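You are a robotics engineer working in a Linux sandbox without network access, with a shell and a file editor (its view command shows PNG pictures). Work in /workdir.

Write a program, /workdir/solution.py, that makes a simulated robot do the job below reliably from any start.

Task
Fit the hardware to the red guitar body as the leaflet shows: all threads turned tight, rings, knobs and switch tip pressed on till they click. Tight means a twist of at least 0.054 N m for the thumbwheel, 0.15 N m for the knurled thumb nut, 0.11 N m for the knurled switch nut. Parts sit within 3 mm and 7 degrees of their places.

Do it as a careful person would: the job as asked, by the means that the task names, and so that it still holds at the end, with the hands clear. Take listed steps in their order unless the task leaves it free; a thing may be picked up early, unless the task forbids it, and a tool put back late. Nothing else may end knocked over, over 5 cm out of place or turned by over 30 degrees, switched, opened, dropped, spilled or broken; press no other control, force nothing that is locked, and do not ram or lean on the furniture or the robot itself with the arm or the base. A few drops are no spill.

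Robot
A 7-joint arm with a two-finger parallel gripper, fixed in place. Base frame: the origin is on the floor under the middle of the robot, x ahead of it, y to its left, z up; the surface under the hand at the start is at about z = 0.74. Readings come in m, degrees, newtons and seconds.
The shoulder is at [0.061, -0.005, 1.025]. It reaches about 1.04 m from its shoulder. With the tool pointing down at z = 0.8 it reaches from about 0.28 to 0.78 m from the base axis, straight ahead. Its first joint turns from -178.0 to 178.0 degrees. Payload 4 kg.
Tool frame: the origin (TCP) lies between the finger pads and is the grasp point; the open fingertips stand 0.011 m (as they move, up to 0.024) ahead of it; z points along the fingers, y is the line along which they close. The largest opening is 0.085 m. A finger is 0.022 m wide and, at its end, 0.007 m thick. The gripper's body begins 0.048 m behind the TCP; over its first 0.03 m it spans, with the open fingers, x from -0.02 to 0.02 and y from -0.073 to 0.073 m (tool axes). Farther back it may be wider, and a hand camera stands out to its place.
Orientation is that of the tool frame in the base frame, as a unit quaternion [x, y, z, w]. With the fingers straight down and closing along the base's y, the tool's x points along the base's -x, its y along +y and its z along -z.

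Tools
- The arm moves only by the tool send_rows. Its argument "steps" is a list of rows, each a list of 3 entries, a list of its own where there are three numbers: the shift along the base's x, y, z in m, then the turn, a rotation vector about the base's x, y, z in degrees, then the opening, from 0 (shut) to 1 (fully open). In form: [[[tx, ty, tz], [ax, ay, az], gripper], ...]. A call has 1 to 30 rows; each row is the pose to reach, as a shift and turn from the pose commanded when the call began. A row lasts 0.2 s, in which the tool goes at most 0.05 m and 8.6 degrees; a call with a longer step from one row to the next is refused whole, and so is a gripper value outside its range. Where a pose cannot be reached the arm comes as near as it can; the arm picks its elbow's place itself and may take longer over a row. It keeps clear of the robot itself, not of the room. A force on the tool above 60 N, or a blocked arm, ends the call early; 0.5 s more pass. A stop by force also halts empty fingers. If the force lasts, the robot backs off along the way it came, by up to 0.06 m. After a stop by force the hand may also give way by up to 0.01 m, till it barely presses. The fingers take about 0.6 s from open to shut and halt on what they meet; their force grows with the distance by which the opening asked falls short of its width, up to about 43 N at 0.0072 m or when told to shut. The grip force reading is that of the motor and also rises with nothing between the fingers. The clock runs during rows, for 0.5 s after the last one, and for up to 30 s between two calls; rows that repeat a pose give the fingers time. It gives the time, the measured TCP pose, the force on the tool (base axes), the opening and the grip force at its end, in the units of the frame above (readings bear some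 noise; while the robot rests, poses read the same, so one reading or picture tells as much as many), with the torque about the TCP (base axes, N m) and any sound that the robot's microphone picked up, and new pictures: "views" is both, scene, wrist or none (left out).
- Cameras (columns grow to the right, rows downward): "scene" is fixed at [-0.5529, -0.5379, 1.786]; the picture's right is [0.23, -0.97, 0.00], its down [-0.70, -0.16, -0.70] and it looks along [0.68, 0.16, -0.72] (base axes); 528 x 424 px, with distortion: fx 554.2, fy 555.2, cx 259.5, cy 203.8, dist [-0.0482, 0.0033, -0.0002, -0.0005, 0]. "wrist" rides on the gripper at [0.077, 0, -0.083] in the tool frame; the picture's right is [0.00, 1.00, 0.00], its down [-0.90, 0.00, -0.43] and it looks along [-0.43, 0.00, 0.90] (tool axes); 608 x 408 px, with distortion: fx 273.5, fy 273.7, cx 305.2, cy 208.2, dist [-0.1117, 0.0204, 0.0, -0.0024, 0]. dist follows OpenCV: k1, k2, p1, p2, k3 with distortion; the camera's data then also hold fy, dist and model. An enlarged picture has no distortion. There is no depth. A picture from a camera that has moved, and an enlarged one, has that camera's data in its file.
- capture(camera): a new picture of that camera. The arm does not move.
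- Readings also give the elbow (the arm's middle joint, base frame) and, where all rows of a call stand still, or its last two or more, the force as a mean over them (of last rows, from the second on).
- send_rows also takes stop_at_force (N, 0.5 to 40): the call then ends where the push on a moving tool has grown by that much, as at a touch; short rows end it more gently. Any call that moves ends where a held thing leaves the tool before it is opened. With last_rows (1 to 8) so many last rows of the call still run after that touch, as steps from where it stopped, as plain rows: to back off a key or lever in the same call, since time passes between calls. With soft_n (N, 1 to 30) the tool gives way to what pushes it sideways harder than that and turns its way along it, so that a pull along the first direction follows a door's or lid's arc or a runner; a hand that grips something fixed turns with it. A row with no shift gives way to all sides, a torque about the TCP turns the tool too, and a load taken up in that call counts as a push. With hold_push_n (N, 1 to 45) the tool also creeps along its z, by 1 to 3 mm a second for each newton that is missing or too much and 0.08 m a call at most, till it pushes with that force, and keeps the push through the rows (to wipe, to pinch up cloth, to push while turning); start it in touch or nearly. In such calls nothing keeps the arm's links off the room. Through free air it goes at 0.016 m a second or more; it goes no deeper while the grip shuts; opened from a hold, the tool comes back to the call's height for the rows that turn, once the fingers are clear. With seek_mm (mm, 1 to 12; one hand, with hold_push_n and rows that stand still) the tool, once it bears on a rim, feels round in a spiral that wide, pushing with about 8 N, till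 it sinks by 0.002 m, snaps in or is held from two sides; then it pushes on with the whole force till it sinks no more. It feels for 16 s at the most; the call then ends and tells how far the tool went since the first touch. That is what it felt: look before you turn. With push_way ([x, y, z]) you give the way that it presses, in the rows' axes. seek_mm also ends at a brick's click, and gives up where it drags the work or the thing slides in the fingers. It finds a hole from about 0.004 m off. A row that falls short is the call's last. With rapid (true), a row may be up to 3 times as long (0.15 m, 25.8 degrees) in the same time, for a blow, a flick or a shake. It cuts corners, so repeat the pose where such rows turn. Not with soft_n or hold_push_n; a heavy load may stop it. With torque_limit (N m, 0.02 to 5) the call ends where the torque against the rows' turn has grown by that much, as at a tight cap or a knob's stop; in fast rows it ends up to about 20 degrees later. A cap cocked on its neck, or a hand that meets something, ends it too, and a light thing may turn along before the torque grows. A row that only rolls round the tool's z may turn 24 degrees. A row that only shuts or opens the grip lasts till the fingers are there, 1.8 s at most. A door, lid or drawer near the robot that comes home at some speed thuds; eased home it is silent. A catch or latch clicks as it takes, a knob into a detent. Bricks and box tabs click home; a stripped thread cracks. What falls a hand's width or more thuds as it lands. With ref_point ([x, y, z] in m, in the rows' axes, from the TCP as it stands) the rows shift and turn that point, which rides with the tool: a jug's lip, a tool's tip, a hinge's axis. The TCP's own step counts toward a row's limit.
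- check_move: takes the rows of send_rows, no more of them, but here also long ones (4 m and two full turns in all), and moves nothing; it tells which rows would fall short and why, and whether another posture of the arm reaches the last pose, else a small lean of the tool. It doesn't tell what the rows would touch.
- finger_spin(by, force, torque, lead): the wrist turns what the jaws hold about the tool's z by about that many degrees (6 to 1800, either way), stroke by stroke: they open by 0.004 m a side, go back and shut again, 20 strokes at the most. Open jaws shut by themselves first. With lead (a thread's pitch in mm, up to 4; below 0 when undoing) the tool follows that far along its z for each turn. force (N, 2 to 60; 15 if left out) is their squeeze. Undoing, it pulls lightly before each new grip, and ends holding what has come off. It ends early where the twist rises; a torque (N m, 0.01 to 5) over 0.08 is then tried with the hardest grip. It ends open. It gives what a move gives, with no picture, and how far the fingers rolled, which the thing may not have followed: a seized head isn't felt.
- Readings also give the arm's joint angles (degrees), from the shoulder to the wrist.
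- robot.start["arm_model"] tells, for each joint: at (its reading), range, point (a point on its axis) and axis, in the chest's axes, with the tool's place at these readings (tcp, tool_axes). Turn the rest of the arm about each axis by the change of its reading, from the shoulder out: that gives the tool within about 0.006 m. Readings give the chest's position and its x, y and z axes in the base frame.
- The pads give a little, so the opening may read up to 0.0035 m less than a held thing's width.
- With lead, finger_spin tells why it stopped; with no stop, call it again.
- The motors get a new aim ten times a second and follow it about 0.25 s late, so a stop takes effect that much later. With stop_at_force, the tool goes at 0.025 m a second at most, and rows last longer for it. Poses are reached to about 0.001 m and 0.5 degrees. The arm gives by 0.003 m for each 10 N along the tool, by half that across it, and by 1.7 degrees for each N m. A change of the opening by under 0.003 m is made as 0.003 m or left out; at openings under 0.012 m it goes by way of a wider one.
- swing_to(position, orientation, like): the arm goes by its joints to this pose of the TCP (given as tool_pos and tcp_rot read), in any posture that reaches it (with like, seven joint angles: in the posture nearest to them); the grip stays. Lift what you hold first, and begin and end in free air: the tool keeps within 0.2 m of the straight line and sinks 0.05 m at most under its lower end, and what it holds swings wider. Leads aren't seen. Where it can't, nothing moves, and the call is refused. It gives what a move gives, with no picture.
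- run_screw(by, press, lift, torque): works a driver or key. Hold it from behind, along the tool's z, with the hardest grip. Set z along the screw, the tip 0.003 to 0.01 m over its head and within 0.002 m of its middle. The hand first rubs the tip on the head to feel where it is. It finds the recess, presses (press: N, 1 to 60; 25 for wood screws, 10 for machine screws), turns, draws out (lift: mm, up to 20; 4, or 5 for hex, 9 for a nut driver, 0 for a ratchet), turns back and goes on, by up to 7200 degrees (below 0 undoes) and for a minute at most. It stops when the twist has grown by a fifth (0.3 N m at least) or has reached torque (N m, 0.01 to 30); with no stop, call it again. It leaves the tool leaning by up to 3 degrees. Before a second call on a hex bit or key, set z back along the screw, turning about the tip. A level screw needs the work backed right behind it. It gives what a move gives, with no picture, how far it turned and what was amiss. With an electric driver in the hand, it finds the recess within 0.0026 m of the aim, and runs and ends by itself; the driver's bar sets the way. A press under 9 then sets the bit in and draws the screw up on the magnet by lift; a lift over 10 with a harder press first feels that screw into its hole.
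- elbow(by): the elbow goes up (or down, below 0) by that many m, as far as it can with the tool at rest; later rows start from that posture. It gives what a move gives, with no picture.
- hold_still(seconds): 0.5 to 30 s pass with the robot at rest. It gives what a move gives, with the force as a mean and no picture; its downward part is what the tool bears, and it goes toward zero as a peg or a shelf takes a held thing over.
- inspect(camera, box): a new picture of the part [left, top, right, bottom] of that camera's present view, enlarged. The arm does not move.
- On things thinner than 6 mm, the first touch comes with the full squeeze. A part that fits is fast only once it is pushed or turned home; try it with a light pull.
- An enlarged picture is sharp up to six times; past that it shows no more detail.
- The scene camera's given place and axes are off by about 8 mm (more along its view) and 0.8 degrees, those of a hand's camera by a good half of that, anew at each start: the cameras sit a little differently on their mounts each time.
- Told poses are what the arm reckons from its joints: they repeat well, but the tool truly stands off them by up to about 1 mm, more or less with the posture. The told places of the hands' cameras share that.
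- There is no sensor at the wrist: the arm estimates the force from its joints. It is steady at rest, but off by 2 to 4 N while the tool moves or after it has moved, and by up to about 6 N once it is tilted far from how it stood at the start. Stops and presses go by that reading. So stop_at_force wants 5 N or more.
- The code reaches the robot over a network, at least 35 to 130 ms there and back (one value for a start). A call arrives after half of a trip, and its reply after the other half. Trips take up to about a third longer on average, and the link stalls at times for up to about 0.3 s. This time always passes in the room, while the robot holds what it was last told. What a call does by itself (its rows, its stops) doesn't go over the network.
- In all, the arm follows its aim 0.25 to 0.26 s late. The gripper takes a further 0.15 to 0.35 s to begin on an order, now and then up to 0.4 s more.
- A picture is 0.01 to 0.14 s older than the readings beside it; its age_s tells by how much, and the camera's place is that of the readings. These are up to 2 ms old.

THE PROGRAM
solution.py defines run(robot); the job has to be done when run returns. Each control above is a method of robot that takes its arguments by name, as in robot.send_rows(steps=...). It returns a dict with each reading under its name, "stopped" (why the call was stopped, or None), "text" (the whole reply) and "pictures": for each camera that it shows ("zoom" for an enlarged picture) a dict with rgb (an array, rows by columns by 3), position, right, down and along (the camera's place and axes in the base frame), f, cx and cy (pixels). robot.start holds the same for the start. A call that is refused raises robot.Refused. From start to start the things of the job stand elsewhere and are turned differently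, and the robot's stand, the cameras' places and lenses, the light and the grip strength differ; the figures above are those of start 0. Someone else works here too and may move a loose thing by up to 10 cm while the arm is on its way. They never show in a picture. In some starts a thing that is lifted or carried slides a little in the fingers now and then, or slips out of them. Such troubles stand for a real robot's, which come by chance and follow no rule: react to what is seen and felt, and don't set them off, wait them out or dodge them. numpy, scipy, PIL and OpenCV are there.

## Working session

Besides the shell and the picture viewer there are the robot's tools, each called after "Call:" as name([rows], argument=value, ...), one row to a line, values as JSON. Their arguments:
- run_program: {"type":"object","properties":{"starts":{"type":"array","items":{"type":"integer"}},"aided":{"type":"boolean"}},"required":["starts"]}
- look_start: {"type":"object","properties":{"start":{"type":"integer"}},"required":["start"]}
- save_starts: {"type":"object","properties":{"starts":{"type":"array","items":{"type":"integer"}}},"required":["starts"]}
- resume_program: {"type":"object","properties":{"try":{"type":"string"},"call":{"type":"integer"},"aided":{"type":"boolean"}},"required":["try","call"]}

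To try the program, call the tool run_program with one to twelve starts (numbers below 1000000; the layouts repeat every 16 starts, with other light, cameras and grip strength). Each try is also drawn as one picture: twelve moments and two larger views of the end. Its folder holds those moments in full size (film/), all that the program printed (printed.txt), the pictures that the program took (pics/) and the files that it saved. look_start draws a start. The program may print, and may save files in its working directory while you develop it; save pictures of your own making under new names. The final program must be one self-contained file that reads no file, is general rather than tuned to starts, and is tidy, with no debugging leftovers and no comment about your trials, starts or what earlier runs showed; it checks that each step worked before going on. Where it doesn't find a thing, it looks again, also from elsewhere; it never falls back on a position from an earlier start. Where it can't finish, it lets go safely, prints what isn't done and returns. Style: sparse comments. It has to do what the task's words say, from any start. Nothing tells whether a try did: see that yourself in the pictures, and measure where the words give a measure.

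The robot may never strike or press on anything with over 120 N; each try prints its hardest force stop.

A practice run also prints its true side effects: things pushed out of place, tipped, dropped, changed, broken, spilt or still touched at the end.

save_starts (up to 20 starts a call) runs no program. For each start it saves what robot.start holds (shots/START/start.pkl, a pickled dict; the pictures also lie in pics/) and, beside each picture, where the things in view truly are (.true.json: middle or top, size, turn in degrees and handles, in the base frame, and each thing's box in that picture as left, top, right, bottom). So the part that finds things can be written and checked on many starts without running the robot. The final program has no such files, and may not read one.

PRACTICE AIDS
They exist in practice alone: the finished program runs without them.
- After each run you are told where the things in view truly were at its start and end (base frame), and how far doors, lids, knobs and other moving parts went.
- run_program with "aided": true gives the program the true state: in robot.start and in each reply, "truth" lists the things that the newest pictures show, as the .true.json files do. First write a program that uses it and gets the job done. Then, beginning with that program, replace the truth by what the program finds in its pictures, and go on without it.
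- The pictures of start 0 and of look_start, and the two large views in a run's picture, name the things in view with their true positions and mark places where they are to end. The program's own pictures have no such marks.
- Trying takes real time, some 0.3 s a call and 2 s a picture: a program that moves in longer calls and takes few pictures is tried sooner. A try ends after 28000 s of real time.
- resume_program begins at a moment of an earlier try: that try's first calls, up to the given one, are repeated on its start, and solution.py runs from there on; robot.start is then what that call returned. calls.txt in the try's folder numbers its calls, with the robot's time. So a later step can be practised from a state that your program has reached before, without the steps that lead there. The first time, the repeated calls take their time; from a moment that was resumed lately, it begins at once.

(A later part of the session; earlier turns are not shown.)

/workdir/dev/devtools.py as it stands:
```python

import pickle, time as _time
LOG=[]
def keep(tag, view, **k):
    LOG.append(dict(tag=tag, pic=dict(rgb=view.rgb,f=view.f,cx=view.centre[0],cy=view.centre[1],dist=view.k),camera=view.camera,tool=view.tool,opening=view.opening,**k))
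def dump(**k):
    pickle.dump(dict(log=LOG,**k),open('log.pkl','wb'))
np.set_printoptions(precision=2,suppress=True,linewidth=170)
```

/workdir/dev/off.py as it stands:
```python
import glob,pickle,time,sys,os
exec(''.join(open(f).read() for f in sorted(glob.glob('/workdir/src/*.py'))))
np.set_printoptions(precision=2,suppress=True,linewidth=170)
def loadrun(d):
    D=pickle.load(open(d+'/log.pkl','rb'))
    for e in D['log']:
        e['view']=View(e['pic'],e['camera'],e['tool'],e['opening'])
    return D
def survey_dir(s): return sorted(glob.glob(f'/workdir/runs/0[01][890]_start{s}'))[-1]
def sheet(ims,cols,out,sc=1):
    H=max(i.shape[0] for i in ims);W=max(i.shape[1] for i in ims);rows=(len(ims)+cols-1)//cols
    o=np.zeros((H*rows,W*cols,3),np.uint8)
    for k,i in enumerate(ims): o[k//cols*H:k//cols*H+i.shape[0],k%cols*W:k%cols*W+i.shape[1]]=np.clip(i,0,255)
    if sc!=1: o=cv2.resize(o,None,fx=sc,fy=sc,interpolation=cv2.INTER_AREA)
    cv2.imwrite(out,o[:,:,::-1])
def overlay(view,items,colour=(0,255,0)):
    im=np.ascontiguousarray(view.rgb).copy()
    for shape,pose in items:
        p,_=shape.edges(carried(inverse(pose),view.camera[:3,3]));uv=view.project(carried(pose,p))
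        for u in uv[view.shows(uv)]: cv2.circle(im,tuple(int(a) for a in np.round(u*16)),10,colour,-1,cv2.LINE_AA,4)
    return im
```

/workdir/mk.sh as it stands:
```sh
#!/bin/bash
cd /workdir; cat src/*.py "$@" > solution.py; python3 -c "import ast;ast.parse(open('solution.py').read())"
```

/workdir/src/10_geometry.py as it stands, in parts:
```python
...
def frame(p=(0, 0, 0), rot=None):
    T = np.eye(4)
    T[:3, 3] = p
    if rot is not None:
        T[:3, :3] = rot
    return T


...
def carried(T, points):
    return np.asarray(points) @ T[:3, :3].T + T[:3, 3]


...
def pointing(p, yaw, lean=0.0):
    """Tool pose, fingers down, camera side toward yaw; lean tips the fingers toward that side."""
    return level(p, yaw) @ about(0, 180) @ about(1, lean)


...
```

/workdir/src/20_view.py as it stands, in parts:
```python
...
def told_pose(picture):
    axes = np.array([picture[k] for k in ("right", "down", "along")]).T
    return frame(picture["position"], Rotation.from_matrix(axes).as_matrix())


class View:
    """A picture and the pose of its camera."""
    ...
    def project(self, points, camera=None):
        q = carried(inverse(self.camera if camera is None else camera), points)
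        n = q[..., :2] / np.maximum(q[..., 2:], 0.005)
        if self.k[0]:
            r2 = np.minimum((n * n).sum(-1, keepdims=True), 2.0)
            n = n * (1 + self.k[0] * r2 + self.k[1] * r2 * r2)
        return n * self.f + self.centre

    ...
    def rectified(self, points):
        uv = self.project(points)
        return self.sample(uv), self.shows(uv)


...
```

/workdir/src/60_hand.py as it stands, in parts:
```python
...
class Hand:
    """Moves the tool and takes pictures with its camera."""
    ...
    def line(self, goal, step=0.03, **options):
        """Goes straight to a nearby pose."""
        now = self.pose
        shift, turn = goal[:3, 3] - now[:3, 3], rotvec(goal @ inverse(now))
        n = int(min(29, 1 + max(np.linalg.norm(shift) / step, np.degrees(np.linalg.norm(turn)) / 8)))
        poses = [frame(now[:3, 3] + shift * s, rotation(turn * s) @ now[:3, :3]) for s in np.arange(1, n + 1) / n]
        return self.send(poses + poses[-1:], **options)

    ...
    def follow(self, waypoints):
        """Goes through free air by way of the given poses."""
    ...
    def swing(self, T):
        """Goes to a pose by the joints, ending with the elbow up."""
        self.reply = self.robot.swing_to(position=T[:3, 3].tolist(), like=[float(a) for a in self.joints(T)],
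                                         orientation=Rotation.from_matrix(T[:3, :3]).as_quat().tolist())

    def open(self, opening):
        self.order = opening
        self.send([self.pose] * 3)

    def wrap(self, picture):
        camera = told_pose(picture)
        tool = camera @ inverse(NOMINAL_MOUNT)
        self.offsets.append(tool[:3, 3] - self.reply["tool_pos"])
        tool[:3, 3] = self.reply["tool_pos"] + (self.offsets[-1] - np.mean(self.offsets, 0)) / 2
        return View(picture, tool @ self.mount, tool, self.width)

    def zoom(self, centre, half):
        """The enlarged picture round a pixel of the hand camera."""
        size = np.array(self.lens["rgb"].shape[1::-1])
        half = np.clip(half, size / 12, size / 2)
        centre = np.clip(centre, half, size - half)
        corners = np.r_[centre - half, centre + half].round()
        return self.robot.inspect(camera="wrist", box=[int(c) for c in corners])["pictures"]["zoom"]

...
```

View /workdir/v/a.png

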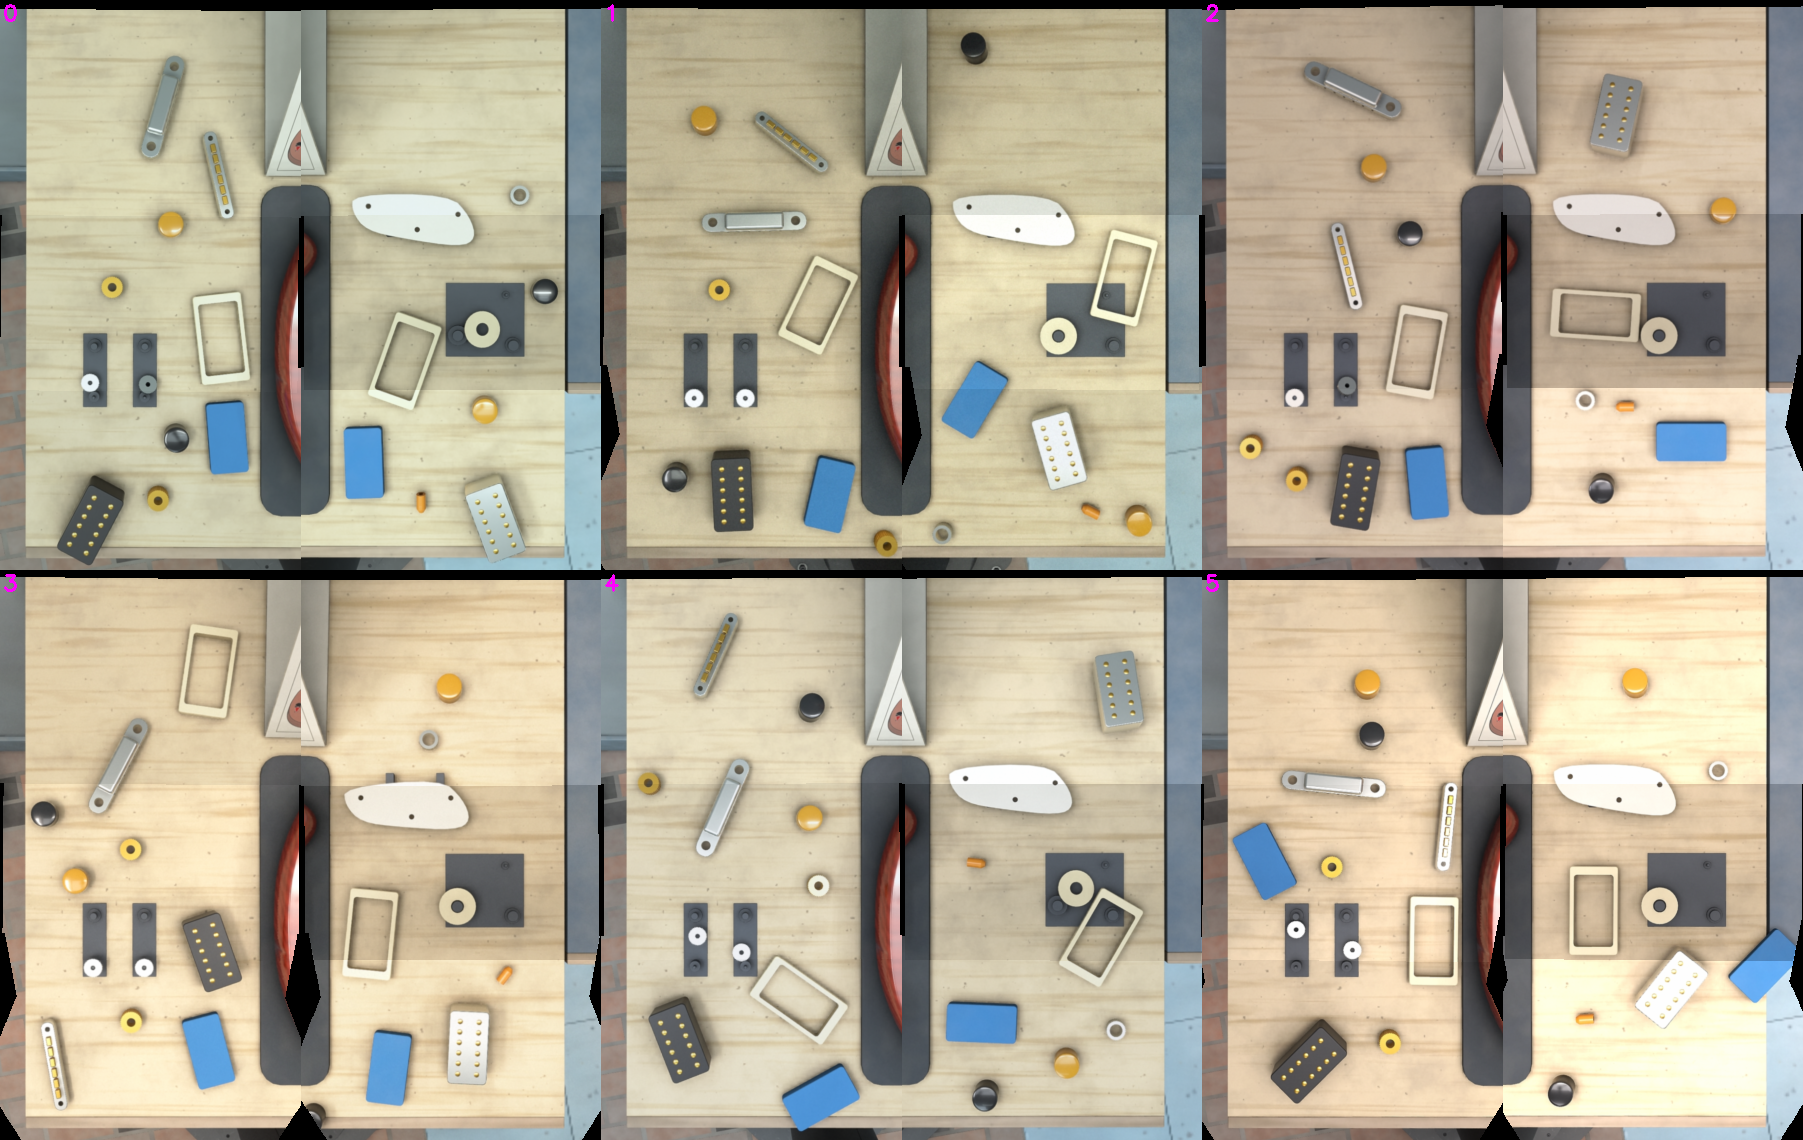

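View /workdir/v/b.png

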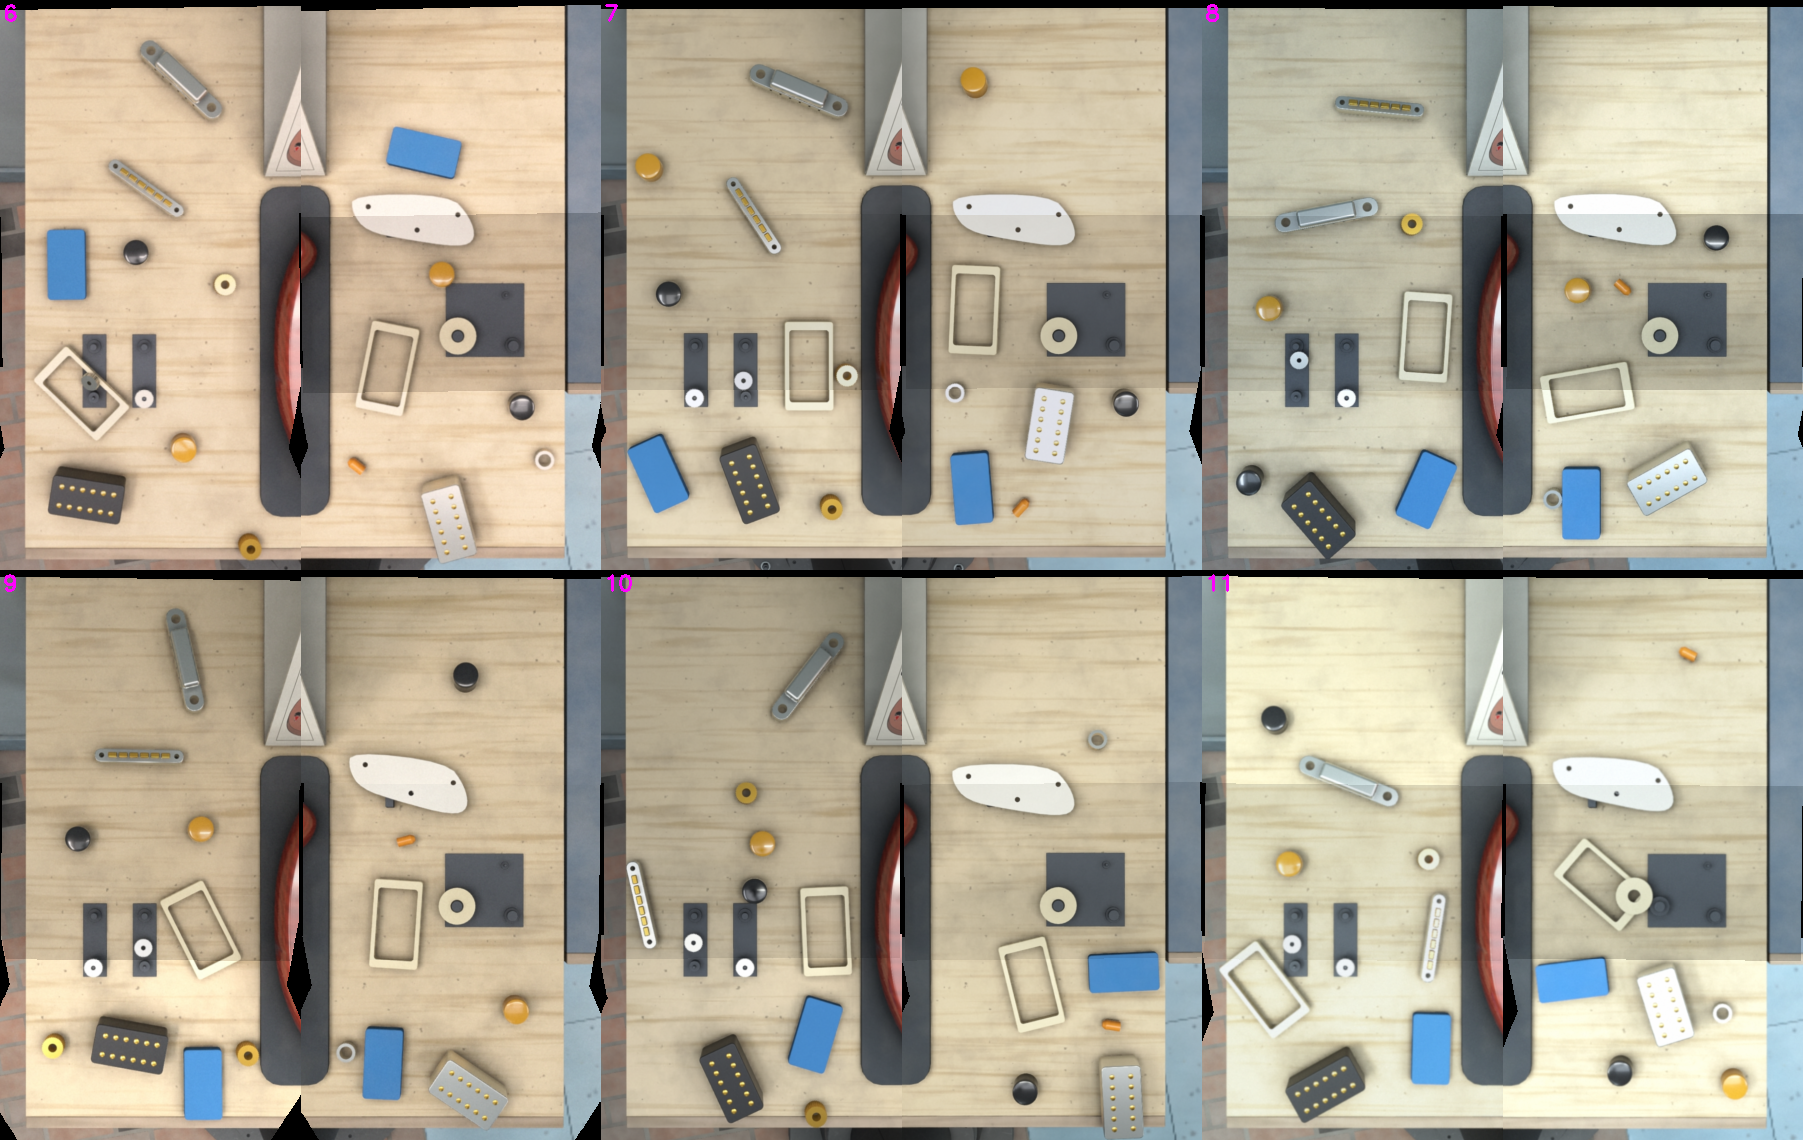

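View /workdir/v/c.png

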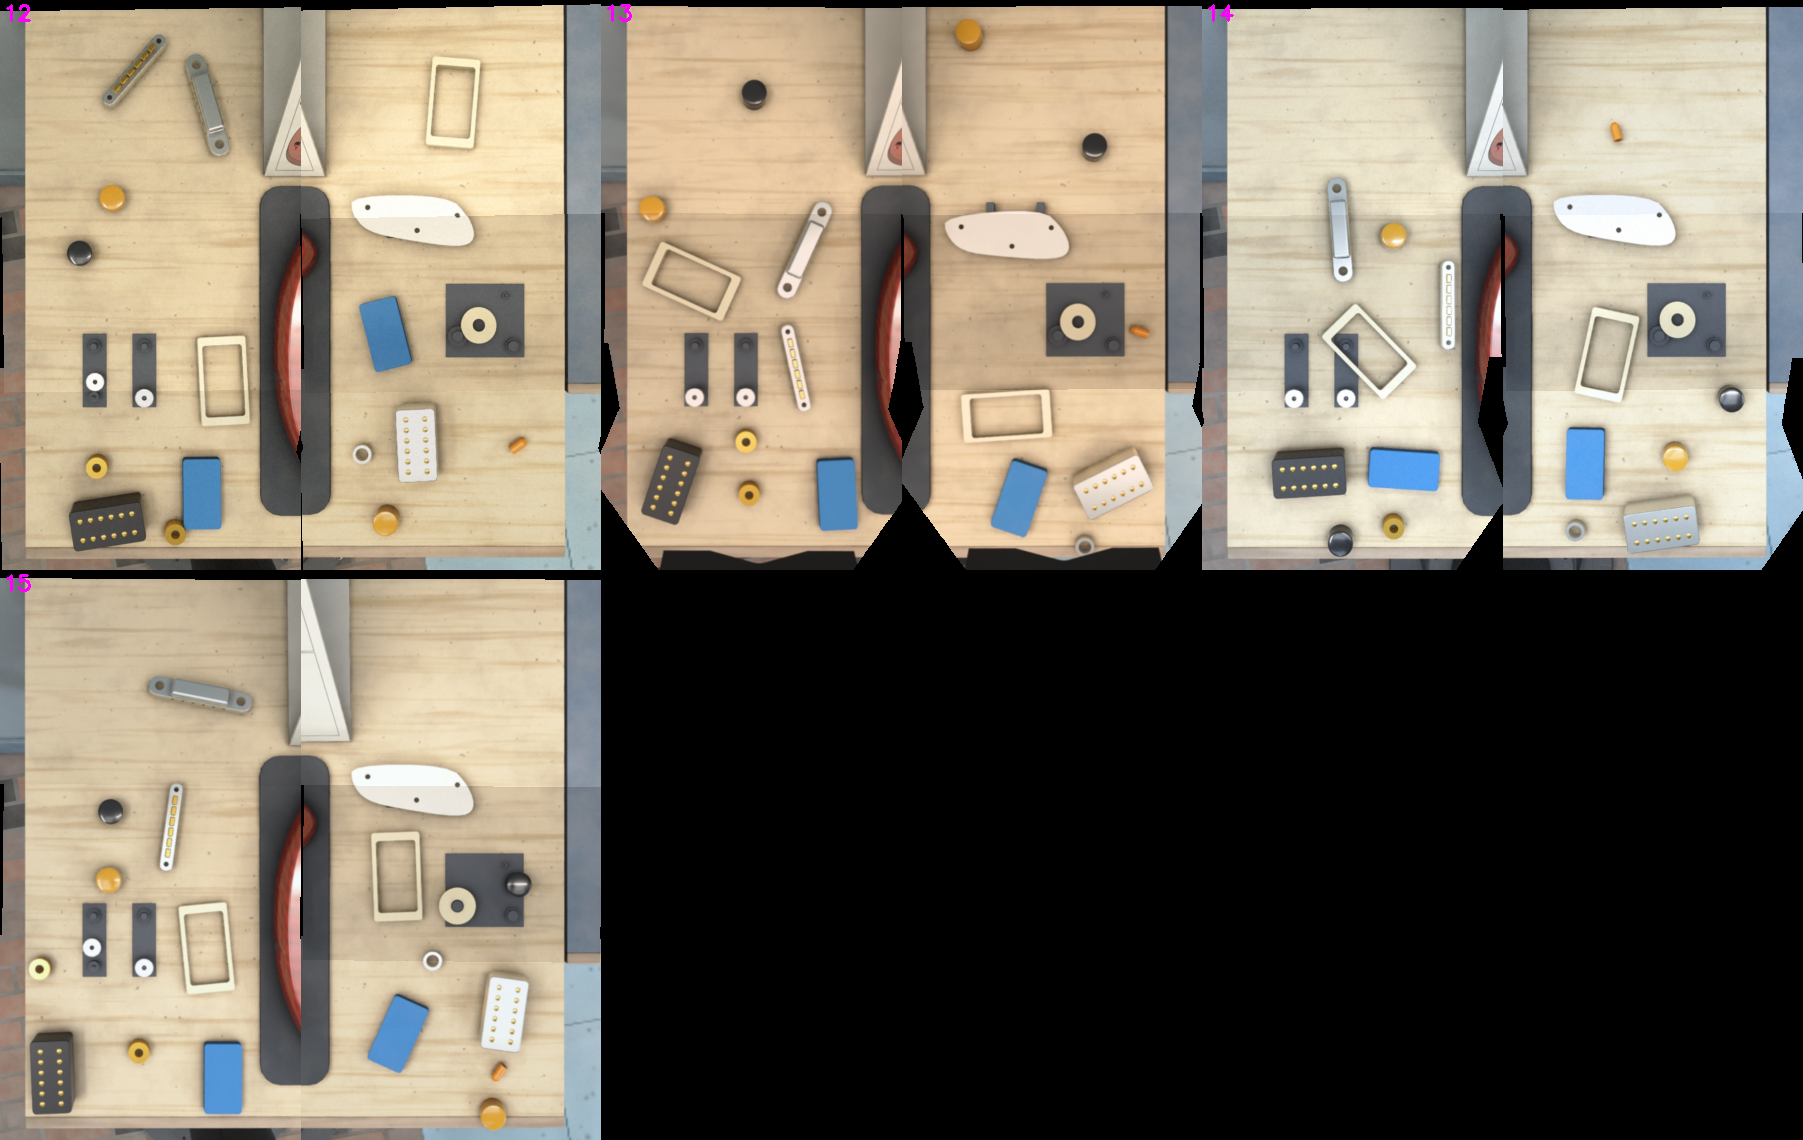

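```bash
cd /workdir
cat > dev/e5.py <<'E'
def run(robot):
    hand=Hand(robot)
    p=robot.start['pictures']['scene'];C=told_pose(p);sv=View(p,C)
    mid=C[:3,3]+.62*C[:3,2];z=C[:3,1]
    for k,(x,w) in enumerate([(-C[:3,2],.085),(-C[:3,2],.035),(C[:3,0],.035)]):
        T=frame(mid+.1*z,np.c_[x,np.cross(z,x),z])
        hand.reply=robot.swing_to(position=T[:3,3].tolist(),orientation=Rotation.from_matrix(T[:3,:3]).as_quat().tolist())
        hand.open(w)
        c=sv.project(mid)
        r=robot.inspect(camera='scene',box=[int(c[0]-130),int(c[1]-125),int(c[0]+130),int(c[1]+105)])
        v=View(r['pictures']['zoom'],C);keep('g',v,hand=hand.pose,w=hand.width)
    hand.swing(pointing([.5,0,1.05],0,25));hand.open(.085)
    for P,yaw,lean in [([.55,.33,.98],-25,70),([.55,-.33,.98],25,70),([.62,-.36,1.0],50,50),([.62,.36,1.0],-50,50)]:
        hand.follow([pointing([.5,0,1.05],0,25),pointing(P,yaw,lean)])
        v=hand.wrap(hand.zoom(np.array([304,150]),np.array([225,150])));keep('leaf',v)
    dump()
E
./mk.sh dev/devtools.py dev/e5.py
```

```text
(no output)
```

Call:
run_program(starts=[1], aided=true)

```text
start 1: the program ran to its end; ended at 69 s after 22 calls; force stops 0; side effects: none; picture: runs/011_start1/film.png
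truly, at the start (base frame, m): pickup pad middle [0.525, -0.259, 0.744], turned -121.0 degrees; silver pickup middle [0.48, -0.343, 0.751], turned -74.0 degrees; pickup pad middle [0.432, 0.246, 0.744], turned -103.0 degrees; black pickup middle [0.439, 0.342, 0.751], turned -87.0 degrees; guitar bridge middle [0.781, 0.284, 0.747], turned -38.0 degrees; tailpiece middle [0.702, 0.321, 0.747], turned -179.0 degrees; switch washer middle [0.589, -0.342, 0.749], turned -90.0 degrees; pickguard middle [0.703, -0.298, 0.749], turned -90.0 degrees; pickup ring middle [0.646, -0.407, 0.745], turned 76.0 degrees; pickup ring middle [0.62, 0.258, 0.743], turned -116.0 degrees; thumbwheel middle [0.529, 0.33, 0.751], turned -90.0 degrees; knurled thumb nut middle [0.635, 0.355, 0.745], turned -35.0 degrees; thumbwheel middle [0.529, 0.38, 0.751], turned -90.0 degrees; knurled thumb nut middle [0.383, 0.191, 0.745], turned 98.0 degrees; gold knob middle [0.405, -0.421, 0.747], turned -155.0 degrees; gold knob middle [0.803, 0.371, 0.747], turned 88.0 degrees
truly, at the end (base frame, m): pickup pad middle [0.525, -0.259, 0.744], turned -121.0 degrees; silver pickup middle [0.48, -0.343, 0.751], turned -74.0 degrees; pickup pad middle [0.432, 0.246, 0.744], turned -103.0 degrees; black pickup middle [0.439, 0.342, 0.751], turned -87.0 degrees; guitar bridge middle [0.781, 0.284, 0.747], turned -38.0 degrees; tailpiece middle [0.702, 0.321, 0.747], turned -179.0 degrees; switch washer middle [0.589, -0.342, 0.749], turned -90.0 degrees; pickguard middle [0.703, -0.298, 0.749], turned -90.0 degrees; pickup ring middle [0.646, -0.407, 0.745], turned 76.0 degrees; pickup ring middle [0.62, 0.258, 0.743], turned -116.0 degrees; thumbwheel middle [0.529, 0.33, 0.751], turned -90.0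 degrees; knurled thumb nut middle [0.635, 0.355, 0.745], turned -35.0 degrees; thumbwheel middle [0.529, 0.38, 0.751], turned -90.0 degrees; knurled thumb nut middle [0.383, 0.191, 0.745], turned 98.0 degrees; gold knob middle [0.405, -0.421, 0.747], turned -155.0 degrees; gold knob middle [0.803, 0.371, 0.747], turned 88.0 degrees
```

```bash
cd /workdir/dev; cat > v2.py <<'E'
from off import *
D=loadrun(sorted(glob.glob('../runs/*_start1'))[-1]);ims=[]
for k,e in enumerate(D['log'][:3]):
    a,z=np.meshgrid(np.arange(-.13,.13,.0005),np.arange(-.25,.04,.0005))
    P=np.stack([0*a,a,z] if k<2 else [a,0*a,z],-1)
    im=np.ascontiguousarray(np.clip(e['view'].rectified(carried(e['hand'],P))[0]**.7*5.3,0,255).astype(np.uint8));g=im.copy()
    for x in range(-120,130,20): cv2.line(g,(260+2*x,0),(260+2*x,580),(255,0,0) if x%100==0 else (0,255,255))
    for x in range(-240,40,20): cv2.line(g,(0,500+2*x),(520,500+2*x),(255,0,0) if x%100==0 else (0,255,255))
    ims.append(cv2.addWeighted(im,.7,g,.3,0))
sheet(ims,3,'../v/a.png');sheet([e['view'].rgb for e in D['log'][3:]],2,'../v/b.png')
E
python3 v2.py
```

```text
(no output)
```

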